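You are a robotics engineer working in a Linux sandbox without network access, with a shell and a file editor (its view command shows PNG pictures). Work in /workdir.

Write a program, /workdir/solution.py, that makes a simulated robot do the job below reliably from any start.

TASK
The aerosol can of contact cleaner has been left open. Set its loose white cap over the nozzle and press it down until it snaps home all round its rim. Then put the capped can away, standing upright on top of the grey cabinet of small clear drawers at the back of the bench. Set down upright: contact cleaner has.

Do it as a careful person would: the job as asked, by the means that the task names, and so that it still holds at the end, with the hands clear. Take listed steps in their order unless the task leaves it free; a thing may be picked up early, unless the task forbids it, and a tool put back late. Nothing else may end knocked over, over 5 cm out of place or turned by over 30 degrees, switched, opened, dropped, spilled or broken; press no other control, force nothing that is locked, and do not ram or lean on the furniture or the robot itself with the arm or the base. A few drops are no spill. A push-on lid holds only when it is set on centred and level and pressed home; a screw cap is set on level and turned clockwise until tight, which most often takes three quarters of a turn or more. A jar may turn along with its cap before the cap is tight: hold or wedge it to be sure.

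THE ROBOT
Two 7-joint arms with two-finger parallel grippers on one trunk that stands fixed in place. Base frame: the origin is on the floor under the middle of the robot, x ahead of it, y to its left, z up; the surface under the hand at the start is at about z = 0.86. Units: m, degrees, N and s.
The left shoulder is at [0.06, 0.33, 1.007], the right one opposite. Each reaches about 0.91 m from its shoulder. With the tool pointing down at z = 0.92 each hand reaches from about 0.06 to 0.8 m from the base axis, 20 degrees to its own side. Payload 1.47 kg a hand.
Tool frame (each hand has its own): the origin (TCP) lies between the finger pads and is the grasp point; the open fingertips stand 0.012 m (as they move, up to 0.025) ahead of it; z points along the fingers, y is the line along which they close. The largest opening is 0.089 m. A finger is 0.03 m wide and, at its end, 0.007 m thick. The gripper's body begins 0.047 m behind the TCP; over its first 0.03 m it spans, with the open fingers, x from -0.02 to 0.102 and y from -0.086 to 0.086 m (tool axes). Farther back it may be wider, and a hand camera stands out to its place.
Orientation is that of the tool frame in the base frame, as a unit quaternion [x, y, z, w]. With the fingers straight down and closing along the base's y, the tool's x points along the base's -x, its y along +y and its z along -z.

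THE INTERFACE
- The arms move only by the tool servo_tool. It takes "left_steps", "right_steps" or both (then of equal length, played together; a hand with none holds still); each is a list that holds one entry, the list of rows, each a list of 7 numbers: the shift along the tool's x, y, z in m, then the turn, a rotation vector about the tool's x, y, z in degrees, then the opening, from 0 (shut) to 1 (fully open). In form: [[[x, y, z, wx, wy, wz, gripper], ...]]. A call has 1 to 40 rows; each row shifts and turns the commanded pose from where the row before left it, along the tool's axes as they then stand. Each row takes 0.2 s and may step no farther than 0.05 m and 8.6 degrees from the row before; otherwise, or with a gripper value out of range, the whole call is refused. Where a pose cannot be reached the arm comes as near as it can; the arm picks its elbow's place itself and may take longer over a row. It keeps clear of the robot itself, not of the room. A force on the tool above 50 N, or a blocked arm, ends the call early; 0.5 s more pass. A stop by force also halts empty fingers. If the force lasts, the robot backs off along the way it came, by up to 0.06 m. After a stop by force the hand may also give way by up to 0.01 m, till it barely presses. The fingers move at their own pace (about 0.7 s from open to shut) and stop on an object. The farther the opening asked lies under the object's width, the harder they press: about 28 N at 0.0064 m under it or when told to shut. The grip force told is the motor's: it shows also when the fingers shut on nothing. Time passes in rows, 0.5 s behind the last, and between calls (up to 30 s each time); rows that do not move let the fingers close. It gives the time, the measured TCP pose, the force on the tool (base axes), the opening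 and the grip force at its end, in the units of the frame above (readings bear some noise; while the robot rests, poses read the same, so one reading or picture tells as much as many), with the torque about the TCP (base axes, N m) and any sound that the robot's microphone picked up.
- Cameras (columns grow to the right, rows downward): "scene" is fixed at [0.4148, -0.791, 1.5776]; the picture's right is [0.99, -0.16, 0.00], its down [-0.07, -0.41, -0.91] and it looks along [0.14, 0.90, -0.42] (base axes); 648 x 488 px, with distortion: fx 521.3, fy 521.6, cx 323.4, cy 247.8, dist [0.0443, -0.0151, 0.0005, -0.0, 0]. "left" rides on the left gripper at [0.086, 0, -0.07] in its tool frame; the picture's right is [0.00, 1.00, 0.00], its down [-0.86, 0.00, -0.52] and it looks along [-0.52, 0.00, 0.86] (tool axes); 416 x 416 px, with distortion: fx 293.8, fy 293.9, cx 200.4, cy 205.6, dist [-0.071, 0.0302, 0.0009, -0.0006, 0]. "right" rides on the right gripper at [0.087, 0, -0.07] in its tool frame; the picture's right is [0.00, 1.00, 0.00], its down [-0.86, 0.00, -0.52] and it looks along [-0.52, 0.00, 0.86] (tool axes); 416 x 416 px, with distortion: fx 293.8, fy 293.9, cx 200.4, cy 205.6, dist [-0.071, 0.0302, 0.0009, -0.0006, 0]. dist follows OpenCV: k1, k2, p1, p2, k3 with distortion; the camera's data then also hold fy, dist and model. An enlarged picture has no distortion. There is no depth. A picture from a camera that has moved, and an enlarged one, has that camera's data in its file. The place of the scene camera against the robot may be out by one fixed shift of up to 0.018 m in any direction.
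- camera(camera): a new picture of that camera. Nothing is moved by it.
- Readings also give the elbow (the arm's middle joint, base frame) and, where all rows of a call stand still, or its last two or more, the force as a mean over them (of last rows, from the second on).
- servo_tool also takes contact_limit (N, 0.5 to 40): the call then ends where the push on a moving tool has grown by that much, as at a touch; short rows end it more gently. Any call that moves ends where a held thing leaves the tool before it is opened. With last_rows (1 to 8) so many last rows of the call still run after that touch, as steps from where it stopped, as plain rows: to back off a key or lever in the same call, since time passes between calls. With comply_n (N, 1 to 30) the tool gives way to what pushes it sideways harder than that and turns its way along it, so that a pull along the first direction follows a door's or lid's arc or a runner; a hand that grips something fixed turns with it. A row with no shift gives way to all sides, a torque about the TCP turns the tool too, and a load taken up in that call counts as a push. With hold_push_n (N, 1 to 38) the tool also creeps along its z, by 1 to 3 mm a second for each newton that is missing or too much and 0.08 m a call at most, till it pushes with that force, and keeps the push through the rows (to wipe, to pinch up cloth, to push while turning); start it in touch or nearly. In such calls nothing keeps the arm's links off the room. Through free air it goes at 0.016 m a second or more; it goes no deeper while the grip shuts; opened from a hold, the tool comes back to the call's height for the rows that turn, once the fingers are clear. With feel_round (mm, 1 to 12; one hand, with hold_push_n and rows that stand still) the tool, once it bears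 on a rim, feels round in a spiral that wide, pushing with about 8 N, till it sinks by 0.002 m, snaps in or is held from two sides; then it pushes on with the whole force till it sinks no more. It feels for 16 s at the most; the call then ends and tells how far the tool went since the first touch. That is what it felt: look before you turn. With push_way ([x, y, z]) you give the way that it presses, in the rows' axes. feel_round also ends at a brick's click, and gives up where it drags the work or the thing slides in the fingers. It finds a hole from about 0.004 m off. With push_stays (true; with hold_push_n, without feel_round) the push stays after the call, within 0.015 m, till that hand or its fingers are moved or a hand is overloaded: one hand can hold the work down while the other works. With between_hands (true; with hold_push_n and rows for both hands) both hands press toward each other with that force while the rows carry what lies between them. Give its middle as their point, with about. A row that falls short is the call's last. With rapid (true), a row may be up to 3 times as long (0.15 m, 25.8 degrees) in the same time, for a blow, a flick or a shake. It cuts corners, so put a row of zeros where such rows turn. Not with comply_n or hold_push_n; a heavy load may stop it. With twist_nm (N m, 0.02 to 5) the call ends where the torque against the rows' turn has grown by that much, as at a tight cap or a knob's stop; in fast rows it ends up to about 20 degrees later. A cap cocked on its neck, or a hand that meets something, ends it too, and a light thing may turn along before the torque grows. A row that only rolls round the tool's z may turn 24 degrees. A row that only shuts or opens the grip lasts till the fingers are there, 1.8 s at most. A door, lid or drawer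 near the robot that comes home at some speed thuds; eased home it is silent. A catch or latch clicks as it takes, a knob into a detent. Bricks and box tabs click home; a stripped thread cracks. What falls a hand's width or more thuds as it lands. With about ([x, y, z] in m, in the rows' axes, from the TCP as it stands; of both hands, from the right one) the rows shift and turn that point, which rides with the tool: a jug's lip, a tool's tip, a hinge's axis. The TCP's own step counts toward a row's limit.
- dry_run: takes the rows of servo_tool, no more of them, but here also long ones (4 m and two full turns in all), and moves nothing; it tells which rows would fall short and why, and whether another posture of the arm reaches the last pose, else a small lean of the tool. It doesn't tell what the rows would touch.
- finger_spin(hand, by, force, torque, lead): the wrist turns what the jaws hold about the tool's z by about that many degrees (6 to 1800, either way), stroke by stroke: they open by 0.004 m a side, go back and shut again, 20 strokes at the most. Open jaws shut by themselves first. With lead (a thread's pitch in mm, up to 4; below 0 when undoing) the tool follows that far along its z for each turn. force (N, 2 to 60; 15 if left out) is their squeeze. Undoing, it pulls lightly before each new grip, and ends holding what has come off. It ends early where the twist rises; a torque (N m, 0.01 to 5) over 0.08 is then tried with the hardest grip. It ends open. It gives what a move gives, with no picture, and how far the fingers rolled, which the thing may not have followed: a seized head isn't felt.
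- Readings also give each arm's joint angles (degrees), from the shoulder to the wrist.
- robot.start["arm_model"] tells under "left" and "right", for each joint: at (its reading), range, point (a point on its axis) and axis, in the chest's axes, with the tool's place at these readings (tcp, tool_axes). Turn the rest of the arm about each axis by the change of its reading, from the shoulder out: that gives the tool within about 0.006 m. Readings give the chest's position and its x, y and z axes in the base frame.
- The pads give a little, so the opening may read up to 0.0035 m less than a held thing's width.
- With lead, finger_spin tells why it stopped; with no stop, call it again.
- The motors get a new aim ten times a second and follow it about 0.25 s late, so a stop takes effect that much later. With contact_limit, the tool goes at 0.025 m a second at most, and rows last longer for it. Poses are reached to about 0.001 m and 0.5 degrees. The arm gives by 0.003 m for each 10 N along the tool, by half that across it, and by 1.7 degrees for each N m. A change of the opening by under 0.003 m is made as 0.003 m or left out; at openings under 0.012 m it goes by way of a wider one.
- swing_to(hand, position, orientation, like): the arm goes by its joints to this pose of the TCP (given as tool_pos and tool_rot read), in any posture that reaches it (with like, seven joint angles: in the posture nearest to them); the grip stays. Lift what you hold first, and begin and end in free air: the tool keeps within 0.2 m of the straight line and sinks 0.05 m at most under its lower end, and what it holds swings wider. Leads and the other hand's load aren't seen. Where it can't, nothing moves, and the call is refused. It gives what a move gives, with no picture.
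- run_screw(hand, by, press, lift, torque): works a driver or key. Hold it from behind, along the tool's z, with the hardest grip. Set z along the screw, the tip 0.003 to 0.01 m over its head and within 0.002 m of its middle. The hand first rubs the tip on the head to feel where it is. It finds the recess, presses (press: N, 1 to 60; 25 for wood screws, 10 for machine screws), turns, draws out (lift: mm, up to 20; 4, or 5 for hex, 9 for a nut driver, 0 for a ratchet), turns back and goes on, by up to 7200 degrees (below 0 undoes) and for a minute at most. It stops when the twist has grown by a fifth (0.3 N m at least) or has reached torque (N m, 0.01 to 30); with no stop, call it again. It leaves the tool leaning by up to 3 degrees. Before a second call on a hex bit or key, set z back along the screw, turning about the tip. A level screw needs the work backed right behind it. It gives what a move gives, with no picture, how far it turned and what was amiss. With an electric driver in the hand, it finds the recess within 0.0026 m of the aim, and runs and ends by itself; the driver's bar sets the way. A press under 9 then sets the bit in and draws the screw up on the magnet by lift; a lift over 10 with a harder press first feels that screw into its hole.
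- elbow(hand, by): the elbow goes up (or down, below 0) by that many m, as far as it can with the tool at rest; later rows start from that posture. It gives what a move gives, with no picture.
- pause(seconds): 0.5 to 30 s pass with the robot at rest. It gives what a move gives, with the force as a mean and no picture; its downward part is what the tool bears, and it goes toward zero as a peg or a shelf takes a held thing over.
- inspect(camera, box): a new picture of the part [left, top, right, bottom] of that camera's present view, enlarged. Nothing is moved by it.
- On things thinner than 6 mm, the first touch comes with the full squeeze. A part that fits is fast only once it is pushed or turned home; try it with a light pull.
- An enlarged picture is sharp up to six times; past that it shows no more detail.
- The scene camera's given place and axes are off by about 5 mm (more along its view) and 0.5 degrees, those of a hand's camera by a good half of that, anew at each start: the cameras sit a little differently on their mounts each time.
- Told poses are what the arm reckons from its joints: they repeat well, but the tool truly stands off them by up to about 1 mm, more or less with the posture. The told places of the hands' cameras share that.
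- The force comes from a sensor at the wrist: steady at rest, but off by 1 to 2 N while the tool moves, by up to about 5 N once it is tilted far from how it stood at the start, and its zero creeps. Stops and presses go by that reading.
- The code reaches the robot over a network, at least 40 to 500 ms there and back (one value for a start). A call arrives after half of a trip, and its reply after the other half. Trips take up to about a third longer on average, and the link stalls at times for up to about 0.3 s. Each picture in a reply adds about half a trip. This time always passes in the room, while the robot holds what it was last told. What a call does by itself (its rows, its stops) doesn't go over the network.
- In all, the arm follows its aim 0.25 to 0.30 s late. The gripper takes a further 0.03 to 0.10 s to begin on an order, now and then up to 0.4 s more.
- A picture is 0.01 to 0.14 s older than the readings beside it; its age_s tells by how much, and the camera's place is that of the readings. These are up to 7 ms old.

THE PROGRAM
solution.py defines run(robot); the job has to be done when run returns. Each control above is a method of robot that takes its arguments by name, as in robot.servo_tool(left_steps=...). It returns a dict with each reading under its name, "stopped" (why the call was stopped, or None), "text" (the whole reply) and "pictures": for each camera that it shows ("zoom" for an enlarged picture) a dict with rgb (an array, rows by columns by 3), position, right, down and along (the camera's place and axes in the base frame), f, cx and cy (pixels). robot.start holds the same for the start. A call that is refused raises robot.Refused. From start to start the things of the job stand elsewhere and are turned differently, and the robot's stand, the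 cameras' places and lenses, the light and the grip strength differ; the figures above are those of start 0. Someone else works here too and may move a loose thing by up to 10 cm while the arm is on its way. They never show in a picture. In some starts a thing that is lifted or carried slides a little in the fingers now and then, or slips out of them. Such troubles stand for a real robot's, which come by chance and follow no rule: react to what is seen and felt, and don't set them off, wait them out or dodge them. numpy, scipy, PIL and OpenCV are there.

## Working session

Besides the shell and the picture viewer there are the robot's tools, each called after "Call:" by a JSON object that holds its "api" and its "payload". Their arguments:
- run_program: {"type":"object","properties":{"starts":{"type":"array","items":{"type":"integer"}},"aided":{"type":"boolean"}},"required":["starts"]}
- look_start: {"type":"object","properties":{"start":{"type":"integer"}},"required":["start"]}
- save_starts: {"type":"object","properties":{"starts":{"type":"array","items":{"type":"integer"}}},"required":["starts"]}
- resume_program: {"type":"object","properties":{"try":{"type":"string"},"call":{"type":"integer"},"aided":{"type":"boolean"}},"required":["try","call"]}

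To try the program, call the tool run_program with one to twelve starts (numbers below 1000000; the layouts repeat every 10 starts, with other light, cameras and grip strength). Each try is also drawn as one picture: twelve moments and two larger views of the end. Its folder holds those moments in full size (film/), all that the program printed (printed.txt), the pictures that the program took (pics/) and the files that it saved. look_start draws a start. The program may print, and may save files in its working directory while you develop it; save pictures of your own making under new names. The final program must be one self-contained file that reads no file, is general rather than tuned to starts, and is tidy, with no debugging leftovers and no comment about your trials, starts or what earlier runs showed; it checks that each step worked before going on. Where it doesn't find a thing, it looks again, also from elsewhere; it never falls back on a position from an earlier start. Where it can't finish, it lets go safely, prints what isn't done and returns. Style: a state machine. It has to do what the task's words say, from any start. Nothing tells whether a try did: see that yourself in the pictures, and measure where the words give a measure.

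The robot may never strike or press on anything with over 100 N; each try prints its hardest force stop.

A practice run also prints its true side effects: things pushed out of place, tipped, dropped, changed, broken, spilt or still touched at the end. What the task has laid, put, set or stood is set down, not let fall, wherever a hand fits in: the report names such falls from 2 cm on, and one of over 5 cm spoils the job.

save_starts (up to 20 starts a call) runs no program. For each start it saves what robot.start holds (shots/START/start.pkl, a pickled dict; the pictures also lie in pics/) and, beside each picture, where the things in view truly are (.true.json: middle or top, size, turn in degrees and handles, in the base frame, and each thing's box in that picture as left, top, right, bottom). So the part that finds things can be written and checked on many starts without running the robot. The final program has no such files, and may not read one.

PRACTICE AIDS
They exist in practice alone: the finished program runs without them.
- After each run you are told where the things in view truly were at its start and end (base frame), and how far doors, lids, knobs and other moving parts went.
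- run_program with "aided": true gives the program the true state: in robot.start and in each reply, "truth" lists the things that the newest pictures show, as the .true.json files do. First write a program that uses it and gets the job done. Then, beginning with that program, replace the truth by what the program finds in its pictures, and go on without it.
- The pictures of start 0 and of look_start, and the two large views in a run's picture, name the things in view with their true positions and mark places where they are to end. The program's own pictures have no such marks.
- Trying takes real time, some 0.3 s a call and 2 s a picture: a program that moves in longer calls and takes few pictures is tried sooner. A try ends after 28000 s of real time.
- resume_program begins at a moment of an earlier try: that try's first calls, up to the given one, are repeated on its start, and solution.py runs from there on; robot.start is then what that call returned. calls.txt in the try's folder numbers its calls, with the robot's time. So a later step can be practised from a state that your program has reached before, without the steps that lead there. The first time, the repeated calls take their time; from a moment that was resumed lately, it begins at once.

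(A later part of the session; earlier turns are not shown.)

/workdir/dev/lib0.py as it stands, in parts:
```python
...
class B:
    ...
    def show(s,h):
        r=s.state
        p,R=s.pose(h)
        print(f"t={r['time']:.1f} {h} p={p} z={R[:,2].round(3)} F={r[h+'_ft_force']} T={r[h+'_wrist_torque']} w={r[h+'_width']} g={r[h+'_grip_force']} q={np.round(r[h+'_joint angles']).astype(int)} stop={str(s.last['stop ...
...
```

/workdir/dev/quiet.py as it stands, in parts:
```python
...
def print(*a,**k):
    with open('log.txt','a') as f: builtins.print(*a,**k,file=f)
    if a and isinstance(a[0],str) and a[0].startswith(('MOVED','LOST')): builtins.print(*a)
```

View /workdir/view/a.png

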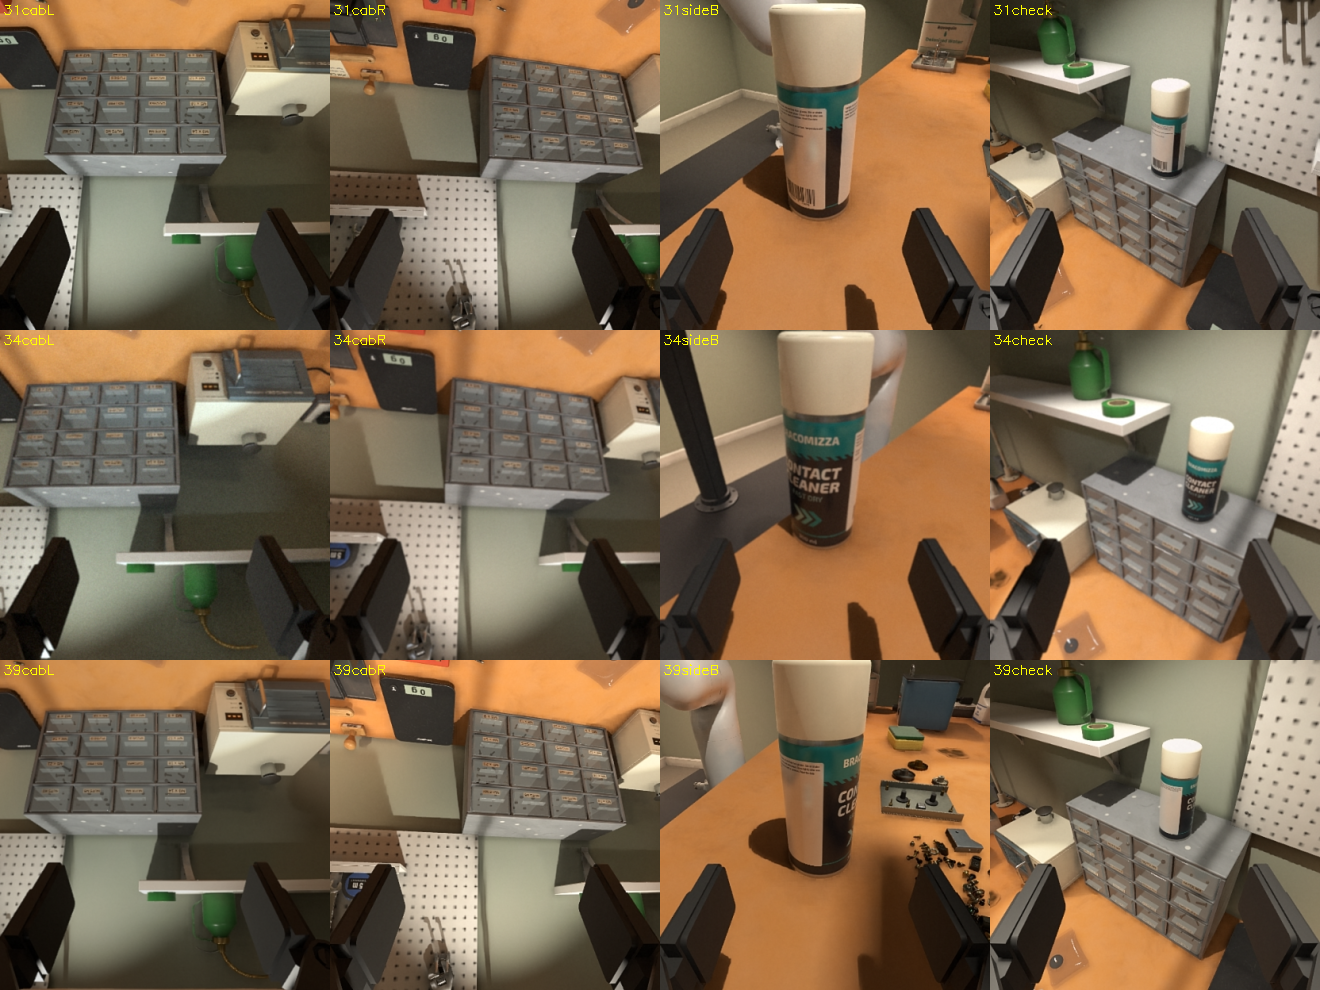

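```bash
cd /workdir; cat > dev/data.py <<'E'
import pickle,glob,numpy as np
np.set_printoptions(precision=3,suppress=True,linewidth=200)
CANN='contact cleaner can'
def load(run,name,k=0):
    fs=sorted(glob.glob(f'{run}/p*_{name}.pkl'))
    return pickle.load(open(fs[k],'rb')) if fs else None
def proj(p,P):
    d=P-p['position']; x=d@p['right']/(d@p['along']); y=d@p['down']/(d@p['along'])
    if 'dist' in p:
        k1,k2,p1,p2,k3=p['dist']; r=x*x+y*y; s=1+k1*r+k2*r*r
        x,y=x*s+2*p1*x*y+p2*(r+2*x*x),y*s+p1*(r+2*y*y)+2*p2*x*y
    return np.stack([p['f']*x+p['cx'],p.get('fy',p['f'])*y+p['cy']],-1)
RUNS=sorted(glob.glob('/workdir/runs/010_*'))
E
cat > dev/col.py <<'E'
from data import *
import cv2
def samp(p,P):
    uv=np.round(proj(p,np.array(P))).astype(int); ok=(uv>=0).all(1)&(uv<416).all(1); uv=uv[ok]
    return cv2.blur(p['rgb'],(3,3))[uv[:,1],uv[:,0]].astype(float)
def f(c):
    if not len(c): return '   --   '
    c=np.median(c,0); l=np.log(c+10); return f"{c.mean():3.0f} {l[0]-l[2]:5.2f} {l[0]-l[1]:5.2f}"
for r in RUNS:
    o=r[-2:]+' '
    for n in ('surveyA','capC'):
        D=load(r,n); p=D['pic']; cap=np.array(D['truth']['lid']['centre']); can=np.array(D['truth'][CANN]['centre'])
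        a=np.linspace(0,6.28,20); ring=np.c_[np.cos(a),np.sin(a),0*a]
        e=(p['position']-cap)*[1,1,0]; e/=np.linalg.norm(e)
        o+=' | '+f(samp(p,cap+ring*0.07-[0,0,0.023]))+' | '+f(samp(p,cap+ring*0.02+[0,0,0.022]))+' | '+f(samp(p,[cap+e*0.033]))
    D=load(r,'surveyA'); p=D['pic']; e=(p['position']-can)*[1,1,0]; e/=np.linalg.norm(e)
    o+=' T '+f(samp(p,can+[0,0,0.03]+0.0325*ring[ring@e>0.5]))
    D=load(r,'cabR'); p=D['pic']; cb=np.array(D['truth']['small parts cabinet top']['top'])
    o+=' C '+f(samp(p,cb+ring*0.05))+' | '+f(samp(p,cb+[-0.074,0,-0.15]+np.roll(ring,1,1)*0.1))
    print(o)
E
cd dev; python col.py
```

```text
30  | 124  0.81  0.36 | 230  0.13  0.02 |  67  0.68  0.30 | 108  0.88  0.37 | 184  0.18  0.03 |  47  0.53  0.22 T  84  0.67  0.30 C 144  0.01 -0.02 |  84  0.15  0.06
31  | 141  0.84  0.37 | 243  0.12  0.02 |  77  0.84  0.38 | 136  0.87  0.38 | 228  0.19  0.05 |  44  0.64  0.26 T  86  0.70  0.32 C 156  0.04  0.01 |  90  0.18  0.08
32  | 148  0.90  0.41 | 248  0.08  0.00 | 102  0.68  0.30 | 128  0.93  0.42 | 212  0.25  0.09 |  63  0.64  0.26 T  69  0.50  0.13 C 143  0.10  0.04 |  86  0.23  0.10
33  | 130  0.80  0.36 | 244  0.11  0.02 | 107  0.54  0.23 | 139  0.86  0.37 | 236  0.16  0.04 |  79  0.54  0.20 T  68  0.33  0.06 C 168 -0.00 -0.01 |  98  0.11  0.04
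34  | 135  0.86  0.39 | 236  0.17  0.05 |  72  0.73  0.34 | 120  0.90  0.40 | 203  0.21  0.06 |  55  0.57  0.24 T  74  0.72  0.33 C 157  0.05  0.02 |  96  0.12  0.06
35  | 128  0.87  0.39 | 236  0.17  0.04 |  83  0.69  0.30 | 123  0.91  0.39 | 209  0.22  0.06 |  69  0.65  0.27 T  54  0.49  0.11 C 164  0.05  0.01 | 104  0.16  0.08
36  | 141  0.90  0.39 | 245  0.11  0.00 | 154  0.37  0.13 | 120  0.94  0.38 | 205  0.23  0.06 |  63  0.58  0.24 T  80  0.61  0.21 C 152  0.08  0.02 |  88  0.22  0.08
37  | 138  0.86  0.38 | 216  0.05  0.01 |  65  0.92  0.42 | 148  0.88  0.38 | 230  0.10  0.02 |  56  0.60  0.26 T  84  0.64  0.31 C 186  0.06  0.02 | 113  0.14  0.06
38  | 105  0.84  0.35 | 191  0.16  0.02 |  62  0.73  0.31 |  94  0.85  0.35 | 167  0.19  0.03 |  48  0.58  0.21 T  40  0.47  0.08 C 119  0.02 -0.02 |  71  0.13  0.04
39  | 132  0.90  0.39 | 237  0.16  0.04 |  85  0.69  0.29 | 125  0.93  0.39 | 212  0.23  0.06 |  58  0.65  0.28 T  86  0.76  0.34 C 165  0.08  0.02 |  96  0.22  0.08
40  | 125  0.72  0.33 | 224  0.04  0.00 |  57  0.66  0.30 | 122  0.75  0.34 | 208  0.09  0.02 |  39  0.56  0.20 T  80  0.60  0.27 C 150 -0.07 -0.03 |  86  0.10  0.04
41  | 119  0.86  0.40 | 216  0.18  0.05 |  78  0.69  0.32 | 110  0.90  0.40 | 187  0.20  0.06 |  63  0.53  0.23 T  92  0.61  0.28 C 140  0.04  0.01 |  90  0.17  0.08
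```

```bash
cd /workdir; cat > dev/vision.py <<'E'
from collections import namedtuple

import cv2
import numpy as np
from scipy.spatial.transform import Rotation

UP = np.array([0.0, 0.0, 1.0])
BENCH_Z = 0.86
RADIUS = 0.033
CAP_HEIGHT = 0.0455
CAP_SEAT = 0.130
CAPPED_HEIGHT = CAP_SEAT + CAP_HEIGHT
CABINET_LENGTH, CABINET_DEPTH, CABINET_HEIGHT = 0.388, 0.148, 0.30


def unit(v):
    return v / np.maximum(np.linalg.norm(v, axis=-1, keepdims=True), 1e-9)


def heading(degrees):
    a = np.radians(degrees)
    return np.stack([np.cos(a), np.sin(a), np.zeros_like(a)], -1)


def bearing(v):
    return float(np.degrees(np.arctan2(v[1], v[0])))


class View:
    """One picture with its camera, ready for matching outlines."""

    BINS = 8
    MIX = np.array([[0.33, 1.0, 0.6], [0.33, 0.0, -1.2], [0.33, -1.0, 0.6]], np.float32)

    def __init__(self, camera, picture, mount):
        self.camera, self.mount = camera, mount
        self.eye = np.array(picture["position"], float)
        self.axes = np.array([picture[k] for k in ("right", "down", "along")], float)
        self.focal = np.array([picture["f"], picture.get("fy", picture["f"])])
        self.centre = np.array([picture["cx"], picture["cy"]])
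        self.dist = picture.get("dist", [0.0] * 5)
        self.rgb = cv2.GaussianBlur(picture["rgb"].astype(np.float32), (0, 0), 0.9)
        self.tones = np.log(self.rgb + 25.0) @ self.MIX
        self.clear = np.zeros(self.rgb.shape[:2], np.uint8)
        self.clear[3:-3, 3:-3] = 1
        self._edges = None

    def project(self, points, error=None):
        """Pixels of points in the base frame; error is the camera's shift and turn on its mount."""
        error = self.mount[self.camera] if error is None else error
        turn = np.eye(3) + np.cross(np.eye(3), error[3:])
        local = (points - self.eye - error[:3] @ self.axes) @ (self.axes.T @ turn)
        depth = np.maximum(local[..., 2], 1e-3)
        x, y = np.clip(local[..., 0] / depth, -2, 2), np.clip(local[..., 1] / depth, -2, 2)
        k1, k2, p1, p2, _ = self.dist
        r2 = np.minimum(x * x + y * y, 1.5)
        gain = 1 + r2 * (k1 + k2 * r2)
        u = x * gain + 2 * p1 * x * y + p2 * (r2 + 2 * x * x)
        v = y * gain + 2 * p2 * x * y + p1 * (r2 + 2 * y * y)
        return np.stack([u, v], -1) * self.focal + self.centre

    def cover(self, corners):
        """Marks what lies behind a convex body as unseen."""
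        hull = cv2.convexHull(np.round(self.project(corners)).astype(np.int32))
        cv2.fillConvexPoly(self.clear, hull, 0)

    def cells(self, pixels):
        """Rows, columns and whether the picture shows the room there."""
        height, width = self.clear.shape
        cols = np.clip(pixels[..., 0] + 0.5, 0, width - 1).astype(int)
        rows = np.clip(pixels[..., 1] + 0.5, 0, height - 1).astype(int)
        return rows, cols, self.clear[rows, cols] > 0

    def edges(self):
        """For each direction, how surely an edge with that normal lies at or near each pixel."""
        if self._edges is None:
            gx, gy = (cv2.Sobel(self.tones, cv2.CV_32F, *order, scale=0.125) for order in ((1, 0), (0, 1)))
            angles = np.arange(self.BINS) * np.pi / self.BINS
            slopes = [np.linalg.norm(gx * np.cos(a) + gy * np.sin(a), axis=2).astype(np.float32) for a in angles]
            maps = []
            for k, slope in enumerate(slopes):
                slope = np.maximum(slope - 1.3 * slopes[k - self.BINS // 2], 0)
                sure = cv2.dilate(slope / (slope + 0.03), np.ones((3, 3), np.uint8))
                maps.append(cv2.GaussianBlur(sure, (0, 0), 1.0))
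            self._edges = np.array(maps)
        return self._edges

    def nearest_edges(self, pixels, normals, reach):
        """Offset along each normal to the likeliest edge, and that edge's strength (0 to 1)."""
        offsets = np.arange(-reach - 1.5, reach + 1.6, 0.5)
        across = normals[:, ::-1] * [1, -1]
        strips = []
        for side in (-1.5, 0.0, 1.5):
            spots = (pixels + side * across)[:, None] + offsets[:, None] * normals[:, None]
            strips.append(cv2.remap(self.tones, spots.astype(np.float32), None, cv2.INTER_LINEAR,
                                    borderMode=cv2.BORDER_REPLICATE))
        profile = sum(strips) / 3
        slope = np.linalg.norm(profile[:, 4:] - profile[:, :-4], axis=2) / 2
        aslant = np.linalg.norm(strips[2] - strips[0], axis=2)[:, 3:-3] / 3
        before, middle, after, offsets = slope[:, :-2], slope[:, 1:-1], slope[:, 2:], offsets[3:-3]
        clean = np.maximum(middle - aslant, 0) * ((middle >= before) & (middle > after))
        strength = clean / (clean + 0.02)
        best = np.arange(len(pixels)), np.argmax(strength * np.exp(-0.5 * (offsets / reach) ** 2), 1)
        fraction = (after - before)[best] / np.maximum(2 * (2 * middle - before - after)[best], 1e-6)
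        return offsets[best[1]] + 0.5 * np.clip(fraction, -0.5, 0.5), strength[best]


class Round:
    """A body of revolution. rings: (radius, height, way the end at it faces, or 0 for a painted line)."""

    def __init__(self, height, rings, walls):
        self.height, self.rings, self.walls = height, np.array(rings), np.array(walls)

    def middle(self, foot, axis):
        return foot + axis * self.height / 2

    def frame(self, foot, axis, eye):
        level = np.sum((eye - foot) * axis, -1, keepdims=True)
        outward = eye - foot - level * axis
        toward = unit(outward + 1e-6)
        return toward, np.cross(axis, toward), np.linalg.norm(outward, axis=-1, keepdims=True), level

    def outline(self, foot, axis, eye, count):
        """Points on the edges as seen from the eye, their directions, and which of them show."""
        toward, beside, distance, level = self.frame(foot, axis, eye)
        radius, height, facing = np.repeat(self.rings, count, 0).T
        angle = np.tile((np.arange(count) + 0.5) * 2 * np.pi / count, len(self.rings))
        shows = (distance * np.cos(angle) > radius * 1.1) | ((level - height) * facing > 0)
        share = (np.arange(count // 4) + 0.5) / (count // 4)
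        wall_height = np.tile((self.walls[:, 1:2] + share * np.diff(self.walls[:, 1:])).ravel(), 2)
        wall_radius = np.tile(np.repeat(self.walls[:, 0], len(share)), 2)
        wall_angle = np.arccos(np.minimum(wall_radius / distance, 1)) * np.repeat([1, -1], len(wall_height) // 2)
        shows = np.hstack([shows, distance > wall_radius * 1.3])
        on_wall = np.r_[0 * angle, 1 + 0 * wall_height][:, None]
        angle = np.hstack([np.tile(angle, (len(foot), 1)), wall_angle])[..., None]
        cos, sin = np.cos(angle), np.sin(angle)
        toward, beside, axis = toward[:, None], beside[:, None], axis[:, None]
        points = (foot[:, None] + np.r_[height, wall_height][:, None] * axis
                  + np.r_[radius, wall_radius][:, None] * (cos * toward + sin * beside))
        return points, on_wall * axis + (1 - on_wall) * (cos * beside - sin * toward), shows


class Cabinet:
    """A box with four by four drawers; its foot is the middle of its base, its axis points to its back."""

    def __init__(self):
        front, back, end, top = -CABINET_DEPTH / 2, CABINET_DEPTH / 2, CABINET_LENGTH / 2, CABINET_HEIGHT
        lines = [((front, y, 0), (front, y, top), 0) for y in np.linspace(-end, end, 5)]
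        lines += [((front, -end, z), (front, end, z), 0) for z in np.linspace(0, top, 5)[[0, 0, 1, 2, 3, 4]]]
        lines.append(((back, -end, top), (back, end, top), 0))
        for side in (-1, 1):
            y = side * end
            lines += [((front, y, top), (back, y, top), 0), ((front, y, 0), (back, y, 0), side),
                      ((back, y, 0), (back, y, top), side)]
        self.starts, self.ends, self.sides = (np.array(part, float) for part in zip(*lines))

    def middle(self, foot, axis):
        return foot

    def outline(self, foot, axis, eye, count):
        count //= 3
        share = ((np.arange(count) + 0.5) / count)[:, None]
        local = (self.starts[:, None] + share * (self.ends - self.starts)[:, None]).reshape(-1, 3)
        along = np.repeat(unit(self.ends - self.starts), count, 0)
        frame = np.stack([axis, np.cross(UP, axis), np.broadcast_to(UP, axis.shape)], 1)
        sides = np.repeat(self.sides, count)
        beside = np.sum((eye - foot) * frame[:, 1], -1, keepdims=True)
        return foot[:, None] + local @ frame, along @ frame, (sides == 0) | (beside * sides > CABINET_LENGTH / 2)


BODY_RINGS = [(0.0325, 0.0, -1), (0.0325, 0.1235, 0)]
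CAP = Round(CAP_HEIGHT, [(RADIUS, 0.0, -1), (0.0324, 0.0446, 1)], [(RADIUS, 0.0, 0.043)])
OPEN_CAN = Round(0.1615, [(0.0325, 0.0, -1), (0.0322, 0.1285, 1), (0.0165, 0.150, 1), (0.008, 0.161, 1)],
                 [(0.0325, 0.0, 0.064), (0.0325, 0.064, 0.128)])
CAPPED_CAN = Round(CAPPED_HEIGHT, [(0.0325, 0.0, -1), (RADIUS, CAP_SEAT, 0), (0.0324, CAP_SEAT + 0.0446, 1)],
                   [(0.0325, 0.0, 0.064), (0.0325, 0.064, 0.128), (RADIUS, CAP_SEAT, CAP_SEAT + 0.043)])
CABINET = Cabinet()

Sighting = namedtuple("Sighting", "shape foot axis score")


def traced(view, shape, foot, axis, count):
    """The outline of each pose in the picture: points, pixels, unit normals and what can be seen."""
    points, directions, shows = shape.outline(foot, axis, view.eye, count)
    pixels = view.project(points)
    normals = unit((view.project(points + 0.001 * directions) - pixels)[..., ::-1] * [1, -1])
    return points, pixels, normals, shows


def rate(views, shape, feet, axes):
    """How well the pictures' edges follow the shape's outline in each of many poses."""
    scores = []
    for first in range(0, len(feet), 2000):
        part = slice(first, first + 2000)
        total, seen = 0.0, 0.0
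        for view in views:
            _, pixels, normals, shows = traced(view, shape, feet[part], axes[part], 16)
            rows, cols, clear = view.cells(pixels)
            bins = np.round(np.arctan2(normals[..., 1], normals[..., 0]) * View.BINS / np.pi).astype(int) % View.BINS
            total = total + np.sum(view.edges()[bins, rows, cols] * (shows & clear), 1)
            seen = seen + np.sum(shows * np.where(clear, 1.0, 0.3), 1)
        scores.append(total / seen)
    return np.concatenate(scores)


def freedom(shifts=(), turns=()):
    """The ways in which a fit may move a thing, each as long as the error to be expected."""
    return np.array([np.r_[s, 0, 0, 0] for s in shifts] + [np.r_[0, 0, 0, t] for t in turns])


def fit(views, shape, foot, axis, ways, reaches=(6, 4, 3, 2, 2), calibrate=False):
    """Lays the outline on the edges of all views, allowing for each camera's error on its mount."""
    cameras = sorted({view.camera for view in views})
    mount = views[0].mount
    spread = np.array([mount.spread[camera] for camera in cameras])
    start = np.array([mount[camera] for camera in cameras])
    free = len(ways)
    state = np.zeros(free + spread.size)
    score = 0.0
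    for reach in reaches:
        errors = start + state[free:].reshape(-1, 6) * spread
        normal, pull = np.eye(len(state)), -state
        middle = shape.middle(foot, axis)
        support, expected = 0.0, 0.0
        for view in views:
            k = cameras.index(view.camera)
            points, _, normals, shows = (a[0] for a in traced(view, shape, foot[None], axis[None], 48))
            pixels = view.project(points, errors[k])
            use = shows & view.cells(pixels)[2]
            expected += use.sum() + 0.3 * (shows & ~use).sum()
            if use.sum() < 5:
                continue
            points, pixels, normals = points[use], pixels[use], normals[use]
            offsets, strength = view.nearest_edges(pixels, normals, reach)
            moved = {i: view.project(points + 0.01 * (way[:3] + np.cross(way[3:], points - middle)), errors[k])
                     for i, way in enumerate(ways)}
            for i, step in enumerate(np.diag(spread[k])):
                moved[free + 6 * k + i] = view.project(points, errors[k] + 0.01 * step)
            slopes = np.zeros((len(points), len(state)))
            for i, there in moved.items():
                slopes[:, i] = np.sum((there - pixels) * normals, 1) / 0.01
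            weight = strength ** 2 / (1 + (offsets / (0.4 * reach)) ** 2)
            normal += slopes.T @ (slopes * weight[:, None])
            pull = pull + slopes.T @ (offsets * weight)
            support += np.sum(strength * np.exp(-0.5 * (offsets / 1.3) ** 2))
        step = np.linalg.solve(normal, pull)
        state = state + step
        twist = step[:free] @ ways
        turn = Rotation.from_rotvec(twist[3:])
        foot, axis = middle + twist[:3] + turn.apply(foot - middle), turn.apply(axis)
        score = support / expected
    if calibrate:
        mount.update(zip(cameras, start + state[free:].reshape(-1, 6) * spread))
    return Sighting(shape, foot, axis, score)


class Mounts(dict):
    """Each camera's estimated shift (m) and turn (rad) on its mount, and how far off they may be."""

    def __init__(self):
        super().__init__({camera: np.zeros(6) for camera in ("left", "right", "scene")})
        hand = np.repeat([0.003, 0.005], 3)
        self.spread = {"left": hand, "right": hand, "scene": np.repeat([0.012, 0.009], 3)}


def cover_fingers(view, position, rotation, width):
    for side in (-1, 1):
        corners = [(x, side * (width / 2 + y), z) for x in (-0.018, 0.018)
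                   for y, z in ((-0.001, 0.024), (0.010, 0.024), (-0.001, -0.04), (0.04, -0.04))]
        view.cover(position + np.array(corners) @ rotation.T)
E
cat > dev/t1.py <<'E'
from data import *
from vision import *
import time
def view(D,cam,m):
    v=View(cam,D['pic'],m); s=D['state']
    if cam!='scene': cover_fingers(v,np.array(s[cam+'_tool_pos']),Rotation.from_quat(s[cam+'_tool_rot']).as_matrix(),s[cam+'_width'])
    v.raw=D['pic']['rgb']; return v
def draw(v,*ss,z=1):
    im=cv2.resize(v.raw[:,:,::-1].copy(),None,fx=z,fy=z,interpolation=cv2.INTER_CUBIC); m=cv2.resize(v.clear,None,fx=z,fy=z,interpolation=cv2.INTER_NEAREST); im[m==0]=im[m==0]//2+np.array([60,0,0],np.uint8)
    for s in ss:
        _,px,_,sh=traced(v,s.shape,s.foot[None],s.axis[None],48)
        for q in px[0][sh[0]]: cv2.circle(im,tuple(np.round((q+0.5)*z-0.5).astype(int)),1 if z>1 else 0,(0,255,0),-1)
    return im
FLAT=freedom(0.02*np.eye(3)[:2])
def peaks(sc,P,n,sep):
    out=[]; sc=sc.copy()
    for _ in range(n):
        i=np.argmax(sc); out.append(i); sc[np.linalg.norm(P-P[i],axis=1)<sep]=-1
    return out
if __name__=='__main__':
  for r in RUNS:
    m=Mounts(); A,L=load(r,'surveyA'),load(r,'surveyL'); vs=[view(A,'right',m),view(L,'left',m)]
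    X,Y=np.meshgrid(np.arange(0.12,0.62,0.006),np.arange(-0.4,0.4,0.006)); P=np.c_[X.ravel(),Y.ravel(),0.86+0*X.ravel()]; U=np.tile(UP,(len(P),1))
    o=r[-2:]; t=time.time()
    for sh,n in((CAP,'lid'),(OPEN_CAN,CANN),(CAPPED_CAN,CANN)):
        sc=rate(vs,sh,P,U); tr=np.array(A['truth'][n]['centre'])[:2]
        o+=' ||'
        for i in peaks(sc,P,2,0.03):
            s=fit(vs,sh,P[i],UP,FLAT); o+=f' {sc[i]:.2f}/{s.score:.2f} d={np.linalg.norm(s.foot[:2]-tr)*1000:.0f}'
    print(o,f'{time.time()-t:.1f}s')
E
cd dev; python t1.py
```

```text
30 || 0.82/0.86 d=1 0.52/0.38 d=161 || 0.72/0.71 d=1 0.43/0.31 d=170 || 0.52/0.44 d=1 0.44/0.33 d=167 1.3s
31 || 0.80/0.85 d=1 0.60/0.48 d=153 || 0.65/0.67 d=4 0.44/0.30 d=296 || 0.48/0.41 d=1 0.42/0.29 d=296 1.2s
32 || 0.84/0.86 d=4 0.57/0.46 d=184 || 0.71/0.72 d=4 0.43/0.32 d=188 || 0.50/0.44 d=6 0.45/0.33 d=188 1.2s
33 || 0.82/0.85 d=3 0.57/0.45 d=202 || 0.68/0.67 d=3 0.41/0.24 d=66 || 0.51/0.39 d=2 0.42/0.33 d=209 1.2s
34 || 0.81/0.82 d=3 0.58/0.47 d=187 || 0.72/0.70 d=4 0.44/0.36 d=179 || 0.53/0.43 d=6 0.50/0.38 d=181 1.2s
35 || 0.79/0.85 d=4 0.59/0.45 d=190 || 0.67/0.68 d=5 0.44/0.29 d=65 || 0.48/0.43 d=5 0.42/0.33 d=42 1.2s
36 || 0.80/0.82 d=5 0.58/0.45 d=171 || 0.73/0.70 d=3 0.46/0.36 d=172 || 0.53/0.41 d=2 0.51/0.39 d=173 1.2s
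37 || 0.78/0.83 d=2 0.63/0.54 d=205 || 0.62/0.55 d=3 0.42/0.27 d=335 || 0.55/0.40 d=7 0.41/0.27 d=335 1.4s
38 || 0.81/0.85 d=2 0.54/0.39 d=176 || 0.67/0.66 d=4 0.45/0.30 d=286 || 0.48/0.37 d=3 0.41/0.31 d=49 1.2s
39 || 0.85/0.85 d=1 0.54/0.45 d=198 || 0.72/0.68 d=3 0.44/0.32 d=94 || 0.48/0.39 d=2 0.42/0.30 d=196 1.2s
40 || 0.78/0.85 d=4 0.52/0.39 d=233 || 0.68/0.71 d=3 0.42/0.31 d=169 || 0.56/0.46 d=5 0.43/0.33 d=167 1.2s
41 || 0.81/0.84 d=1 0.57/0.50 d=152 || 0.65/0.68 d=1 0.43/0.27 d=296 || 0.48/0.38 d=1 0.39/0.21 d=279 1.2s
```

```bash
cd /workdir/dev; cat > t2.py <<'E'
from t1 import *
def tool(D): s=D['state']; return np.array(s['right_tool_pos']),Rotation.from_quat(s['right_tool_rot']).as_matrix()
def foot(D,n): t=D['truth'][n]; return np.r_[t['centre'][:2],t['foot_top_z'][0]]
def e(s,f,k=2): return ','.join(f'{x:4.1f}' for x in (s.foot-f)[:k]*1000)+f'/{s.score:.2f}'
ims=[]
for r in RUNS:
    m=Mounts(); D={n:load(r,n) for n in 'surveyA capA capB capC caplift canA canB canC seated pressed sideB canheld canlift canfront cabL cabR check done'.split()}
    V={n:view(d,'left' if n=='cabL' else 'right',m) for n,d in D.items() if d}
    cap=foot(D['capA'],'lid'); can=foot(D['capA'],CANN); o=r[-2:]
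    s=fit([V['capB']],CAP,cap+[.003,.003,0],UP,FLAT); o+=' raw '+e(s,cap)
    s=fit([V[n] for n in('surveyA','capA','capB')],CAP,s.foot,UP,FLAT,calibrate=True); o+=' cal '+e(s,cap)
    s=fit([V['capC']],CAP,s.foot,UP,FLAT); o+=' C '+e(s,cap)
    if D['canB']:
        p,R=tool(D['canB']); a=np.linspace(0,6.28,24)
        ring=np.c_[np.cos(a),np.sin(a),0*a]*0.036
        h=fit([V['canB']],CAP,p-[0,0,0.028],UP,freedom(0.005*R.T,[0.05*R[:,1]]),reaches=(10,8,6,4,3,2)); o+=' held '+e(h,foot(D['canB'],'lid'),3)+f' {np.degrees(h.axis@R[:,0]):4.1f}'
        ims.append(draw(V['canB'],h))
        V['canB'].cover(np.r_[p+ring-[0,0,0.031],p+ring+[0,0,0.02]])
        s=fit([V['canB']],OPEN_CAN,can+[.003,.003,0],UP,FLAT); o+=' can '+e(s,can)
        ims.append(draw(V['canB'],s))
        for n in('seated','sideB'):
            s=fit([V[n]],CAPPED_CAN,can+[.003,.003,0],UP,FLAT); o+=f' {n} '+e(s,can)
            ims.append(draw(V[n],s))
    print(o,(m['right']*1000).round(0))
cv2.imwrite('../view/a.png',np.vstack([np.hstack(ims[i:i+4]) for i in (0,8)]))
E
python t2.py
```

```text
30 raw  3.1, 1.4/0.81 cal -0.7,-0.4/0.82 C  0.7, 0.3/0.62 held  2.5, 1.0, 1.7/0.37  1.8 can  1.9, 0.8/0.44 seated -0.1, 0.0/0.63 sideB  0.7, 0.6/0.55 [-1.  1. -7.  0. -2. -0.]
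31 raw  5.1,-0.3/0.82 cal  0.9, 0.5/0.83 C  1.3, 1.4/0.67 held  1.3, 1.0, 1.8/0.49  1.7 can  4.6, 0.3/0.52 seated  2.2, 0.3/0.55 sideB  0.4, 0.2/0.57 [ 2. -0. -6. -0. -2. -0.]
32 raw  4.0,-2.0/0.81 cal  0.3,-0.1/0.82 C  1.6, 0.7/0.64 held  2.5, 0.2, 1.5/0.37  1.8 can  3.5,-0.9/0.56 seated  3.4, 0.0/0.57 sideB  0.8, 1.9/0.56 [ 3.  1. -7. -0. -1.  0.]
33 raw  0.8, 0.5/0.83 cal  0.7,-0.2/0.84 C  0.9, 0.4/0.68 held  0.6, 0.3, 3.4/0.35  0.2 can  1.3, 1.0/0.49 seated -0.0, 0.6/0.63 sideB  0.8,-1.2/0.58 [-0.  3. -4. -1.  1.  0.]
34 raw  3.9, 3.6/0.81 cal -0.3, 0.7/0.83 C  0.7, 0.6/0.62 held  2.5, 0.7, 1.0/0.35  1.2 can  3.4,-0.4/0.62 seated  1.6,-0.2/0.64 sideB -0.6, 3.8/0.47 [-2. -0. -6. -3. -1.  1.]
35 raw -0.0, 2.3/0.83 cal  0.5, 0.1/0.83 C  0.9, 0.4/0.68 held  2.6, 0.4, 2.4/0.38  2.7 can  2.6, 1.3/0.49 seated  0.3, 0.5/0.70 sideB  1.3, 1.4/0.59 [-1.  4. -2.  3. -1. -1.]
36 raw  2.2, 0.8/0.25 cal -0.1,-0.4/0.84 C  0.7,-0.2/0.65 held  1.5, 0.0, 1.0/0.38  1.6 can  2.4, 0.4/0.47 seated  1.2,-0.8/0.63 sideB  0.2, 0.8/0.68 [-2.  4. -2. -2.  7.  2.]
37 raw  4.5, 0.9/0.81 cal -0.2,-0.1/0.80 C  1.4, 0.3/0.61 [-1.  1. -6.  5.  1. -2.]
38 raw -1.4,-0.1/0.83 cal -0.0, 1.3/0.81 C  0.7, 2.4/0.61 held  0.8, 1.0, 1.9/0.46  1.8 can  2.7, 2.0/0.46 seated  1.3, 1.4/0.53 sideB  1.2, 0.7/0.62 [ 3.  3.  2.  4. -3. -3.]
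39 raw  0.5, 1.8/0.83 cal  0.3, 0.7/0.84 C  0.9, 1.3/0.67 held  1.8, 0.5, 0.2/0.33 -1.9 can  1.8, 0.9/0.52 seated  0.6, 1.0/0.61 sideB  1.4,-1.6/0.69 [-1.  4. -3.  0. -0. -0.]
40 raw  5.1,-2.5/0.80 cal  2.1,-1.7/0.61 C  2.7,-1.3/0.62 held  2.8, 0.0, 1.8/0.21  1.0 can  4.0, 4.4/0.30 seated  2.0,-2.3/0.61 sideB  2.7,-2.7/0.24 [ 1.  2. -5.  3.  3.  0.]
41 raw  3.8, 0.3/0.82 cal  0.8,-0.0/0.81 C  1.3, 0.7/0.62 held  3.0, 0.1, 0.2/0.40  2.3 can  5.3, 0.3/0.51 seated  2.6, 0.0/0.58 sideB  2.5,-0.7/0.54 [ 2.  2. -6.  0. -7. -1.]
```

View /workdir/view/a.png

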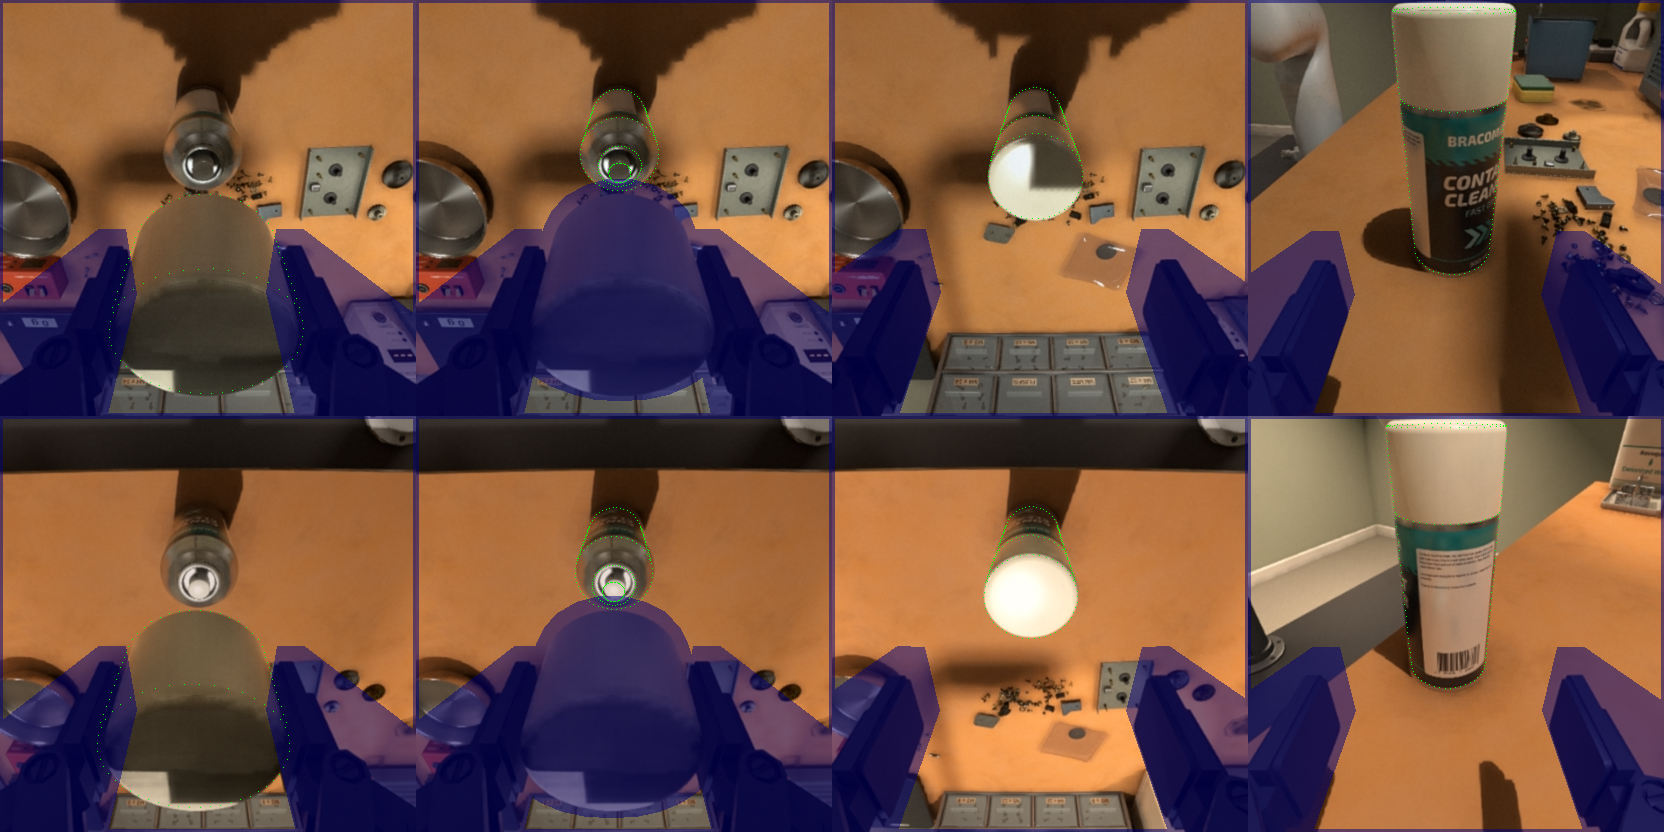

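```bash
cd /workdir/dev; cat > t3.py <<'E'
from t1 import *
import copy
def foot(D,n): t=D['truth'][n]; return np.r_[t['centre'][:2],0.86]
def shapes(p):
    cr,ch,cw,fr,br,sr,sh,vr,vh,nr,nh,seat,bw,seat2,bh=p
    CAP=Round(CAP_HEIGHT,[(fr,0,-1),(cr,ch,1)],[(cw,0,0.041)])
    OC=Round(0.1615,[(br,bh,-1),(sr,sh,1),(vr,vh,1),(nr,nh,1)],[(bw,0,.064),(bw,.064,.128)])
    CC=Round(0.1755,[(br,bh,-1),(fr,seat2,0),(cr,seat+ch,1)],[(bw,0,.064),(bw,.064,.128),(cw,.13,.171)])
    return CAP,OC,CC
names='cr ch cw fr br sr sh vr vh nr nh seat bw seat2 bh'.split()
p0=np.array([.032,.044,.033,.033,.0325,.0322,.1285,.0165,.150,.008,.161,.130,.0325,.130,0]); p=p0.copy()
obs=[]; runs=[r for r in RUNS if load(r,'canB')]
for k,r in enumerate(runs):
    m=Mounts()
    for n,si,t in (('surveyA',0,'lid'),('capA',0,'lid'),('capB',0,'lid'),('capC',0,'lid'),('surveyA',1,CANN),('canA',1,CANN),('canB',1,CANN),('pressed',2,CANN),('sideA',2,CANN),('sideB',2,CANN)):
        D=load(r,n); v=view(D,'right',m); f=foot(load(r,'capA'),t)
        if n in('canA','canB'):
            pp=np.array(D['state']['right_tool_pos']); a=np.linspace(0,6.28,24); ring=np.c_[np.cos(a),np.sin(a),0*a]*0.034
            v.cover(np.r_[pp+ring-[0,0,0.029],pp+ring+[0,0,0.02]])
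        obs.append((k,v,si,f,n))
cam=np.zeros((len(runs),8)); sp=np.r_[np.repeat([.003,.005],3),.0004,.0004]
for reach in (10,8,8,6,6,4,4,3,3,2,2,2):
    N=len(p)+cam.size; A=np.diag(np.r_[np.full(len(p),1/.002**2),np.tile(1/sp**2,len(runs))]); b=-A@np.r_[p-p0,cam.ravel()]; res={}
    S=shapes(p); Sd=[shapes(p+1e-4*np.eye(len(p))[i]) for i in range(len(p))]
    for k,v,si,f,n in obs:
        def px(sh,c): return v.project(sh.outline((f+(si>0)*np.r_[c[6:],0])[None],UP[None],v.eye,48)[0][0],c[:6])
        _,_,nn,shows=(a[0] for a in traced(v,S[si],f[None],UP[None],48)); q=px(S[si],cam[k]); use=shows&v.cells(q)[2]
        off,st=v.nearest_edges(q[use],nn[use],reach); J=np.zeros((use.sum(),N))
        for i in range(len(p)): J[:,i]=((px(Sd[i][si],cam[k])-q)*nn).sum(1)[use]/1e-4
        for i in range(8): J[:,len(p)+8*k+i]=((px(S[si],cam[k]+1e-4*np.eye(8)[i])-q)*nn).sum(1)[use]/1e-4
        w=st**2/(1+(off/(.4*reach))**2); A+=J.T@(J*w[:,None]); b+=J.T@(off*w); res.setdefault((n,si),[]).append(np.mean(st*np.exp(-.5*(off/1.3)**2)))
    d=np.linalg.solve(A,b); p+=d[:len(p)]; cam+=d[len(p):].reshape(cam.shape)
print({n:round(x*1000,2) for n,x in zip(names,p.tolist())}); print((cam*1000).round(1)); print(cam.mean(0)*1000,cam.std(0)*1000); print({k:round(float(np.mean(x)),2) for k,x in res.items()})
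pickle.dump((p,dict(zip(runs,cam))),open('ba.pkl','wb'))
ims=[]
for k,v,si,f,n in obs:
    if k in(1,4) and n in('capB','canA','canB','pressed'):
        v.mount['right']=cam[k][:6]; im=draw(v,Sighting(S[si],f+(si>0)*np.r_[cam[k][6:],0],UP,0),z=3); c=(v.project(f+[0,0,0.1 if si else 0.02])*3).astype(int); ims.append(im[c[1]-210:c[1]+240,c[0]-170:c[0]+170])
cv2.imwrite('../view/a.png',np.vstack([np.hstack(ims[i:i+4]) for i in (0,4)]))
E
python t3.py
```

```text
{'cr': 31.53, 'ch': 43.68, 'cw': 32.17, 'fr': 32.32, 'br': 31.55, 'sr': 31.06, 'sh': 128.38, 'vr': 12.67, 'vh': 150.4, 'nr': 7.96, 'nh': 159.59, 'seat': 131.48, 'bw': 31.99, 'seat2': 130.06, 'bh': 4.87}
[[-1.4 -0.2 -1.  -0.5 -0.1  4.8  0.3 -0.4]
 [ 0.5 -1.3  0.8  2.3  1.   3.5 -0.   0.4]
 [ 1.3 -0.7 -1.2 -1.3  2.9  1.4  0.5 -0.2]
 [-1.1  1.8  2.8  0.9  3.3  1.9 -0.1 -0. ]
 [-2.7 -2.  -0.4 -3.3 -0.1  0.2  0.2  0.5]
 [-1.9  2.2  4.6  3.4  0.9 -1.9  0.4 -0.1]
 [-1.9  2.5  4.4 -1.8  8.3  1.   0.  -0.3]
 [ 1.1  1.6  7.8  5.2  0.3 -1.6 -0.2  0.4]
 [-1.8  1.5  3.3  0.2  3.2 -2.4 -0.1  0.4]
 [ 1.8 -1.5  0.5  2.8  5.4 -2.5  0.3  0.2]
 [ 0.7  0.3 -1.2 -0.1 -2.1 -2.1  0.8  0. ]]
[-0.493  0.383  1.868  0.709  2.102  0.208  0.176  0.081] [1.508 1.533 2.818 2.397 2.794 2.401 0.282 0.3  ]
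{('surveyA', 0): 0.85, ('capA', 0): 0.72, ('capB', 0): 0.8, ('capC', 0): 0.62, ('surveyA', 1): 0.71, ('canA', 1): 0.7, ('canB', 1): 0.57, ('pressed', 2): 0.57, ('sideA', 2): 0.75, ('sideB', 2): 0.62}
```

View /workdir/view/a.png

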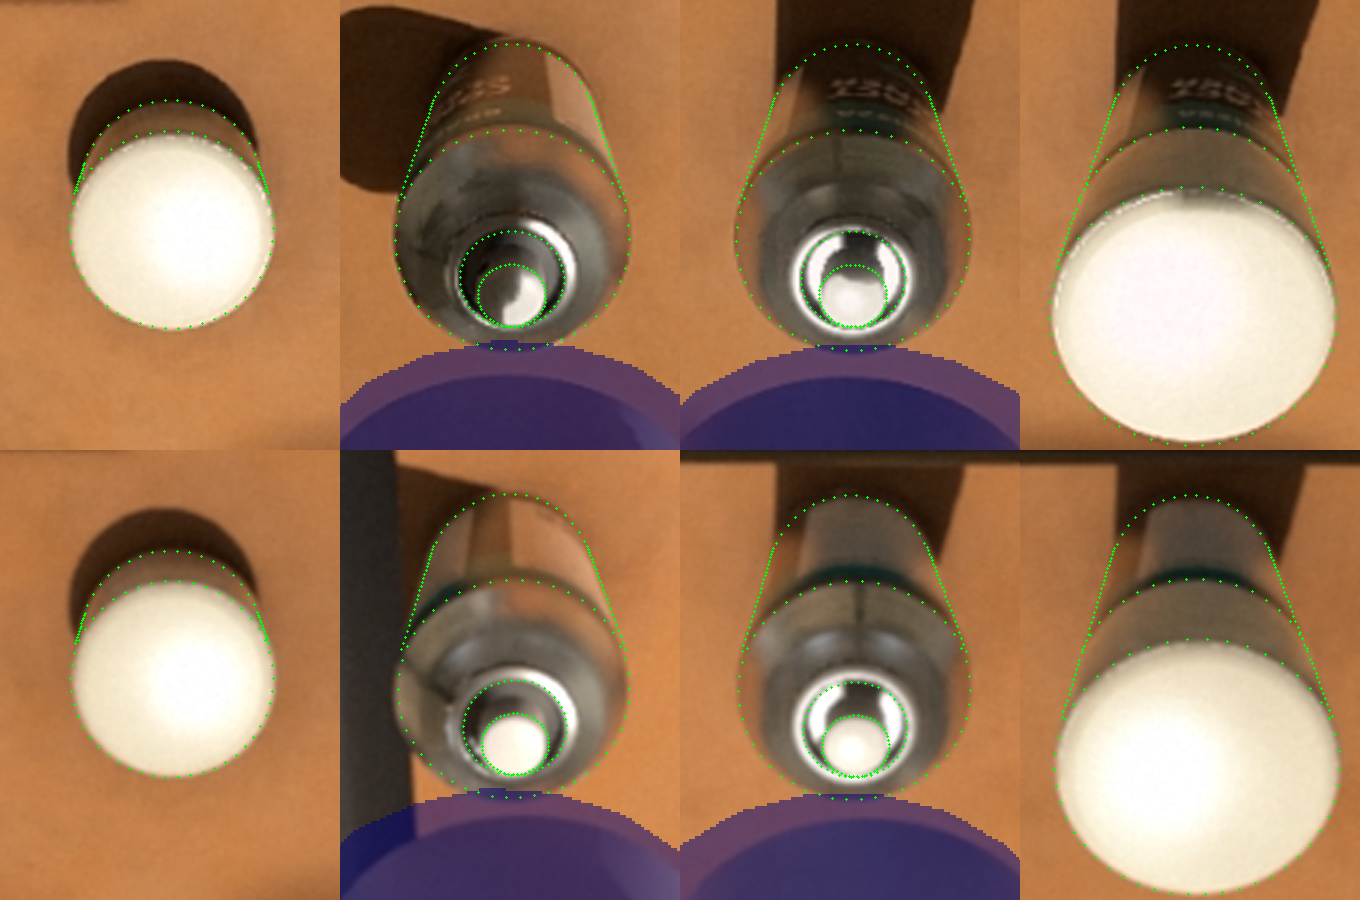

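```bash
cd /workdir/dev; python - <<'E'
s=open('t3.py').read()
s=s.replace("seat,bw,seat2,bh=p","seat,bw,seat2,bh,wr,wh=p").replace("(vr,vh,1),","(vr,vh,1),(wr,wh,1),").replace("seat2 bh'","seat2 bh wr wh'")
s=s.replace("p0=np.array([.032,.044,.033,.033,.0325,.0322,.1285,.0165,.150,.008,.161,.130,.0325,.130,0])","p0=np.array([.0315,.0437,.0322,.0323,.032,.031,.1285,.0127,.150,.008,.160,.131,.032,.130,0.001,.016,.149])")
s=s.replace("for reach in (10,8,8,6,6,4,4,3,3,2,2,2):","cam=np.array(list(pickle.load(open('ba.pkl','rb'))[1].values()))\nfor reach in (3,3,3,2,2,2,2,2):")
open('t3.py','w').write(s)
E
python t3.py | grep -v '^ \[\|^\[\['
```

```text
{'cr': 31.68, 'ch': 43.38, 'cw': 32.28, 'fr': 32.56, 'br': 31.75, 'sr': 31.17, 'sh': 128.11, 'vr': 12.68, 'vh': 149.96, 'nr': 7.96, 'nh': 159.47, 'seat': 131.03, 'bw': 32.11, 'seat2': 130.33, 'bh': 4.9, 'wr': 15.59, 'wh': 148.61}
[-0.356  0.149  1.286  0.055  1.675  0.24   0.22   0.138] [1.532 1.593 2.862 2.481 2.765 2.373 0.284 0.307]
{('surveyA', 0): 0.86, ('capA', 0): 0.72, ('capB', 0): 0.81, ('capC', 0): 0.61, ('surveyA', 1): 0.7, ('canA', 1): 0.69, ('canB', 1): 0.61, ('pressed', 2): 0.58, ('sideA', 2): 0.76, ('sideB', 2): 0.58}
```

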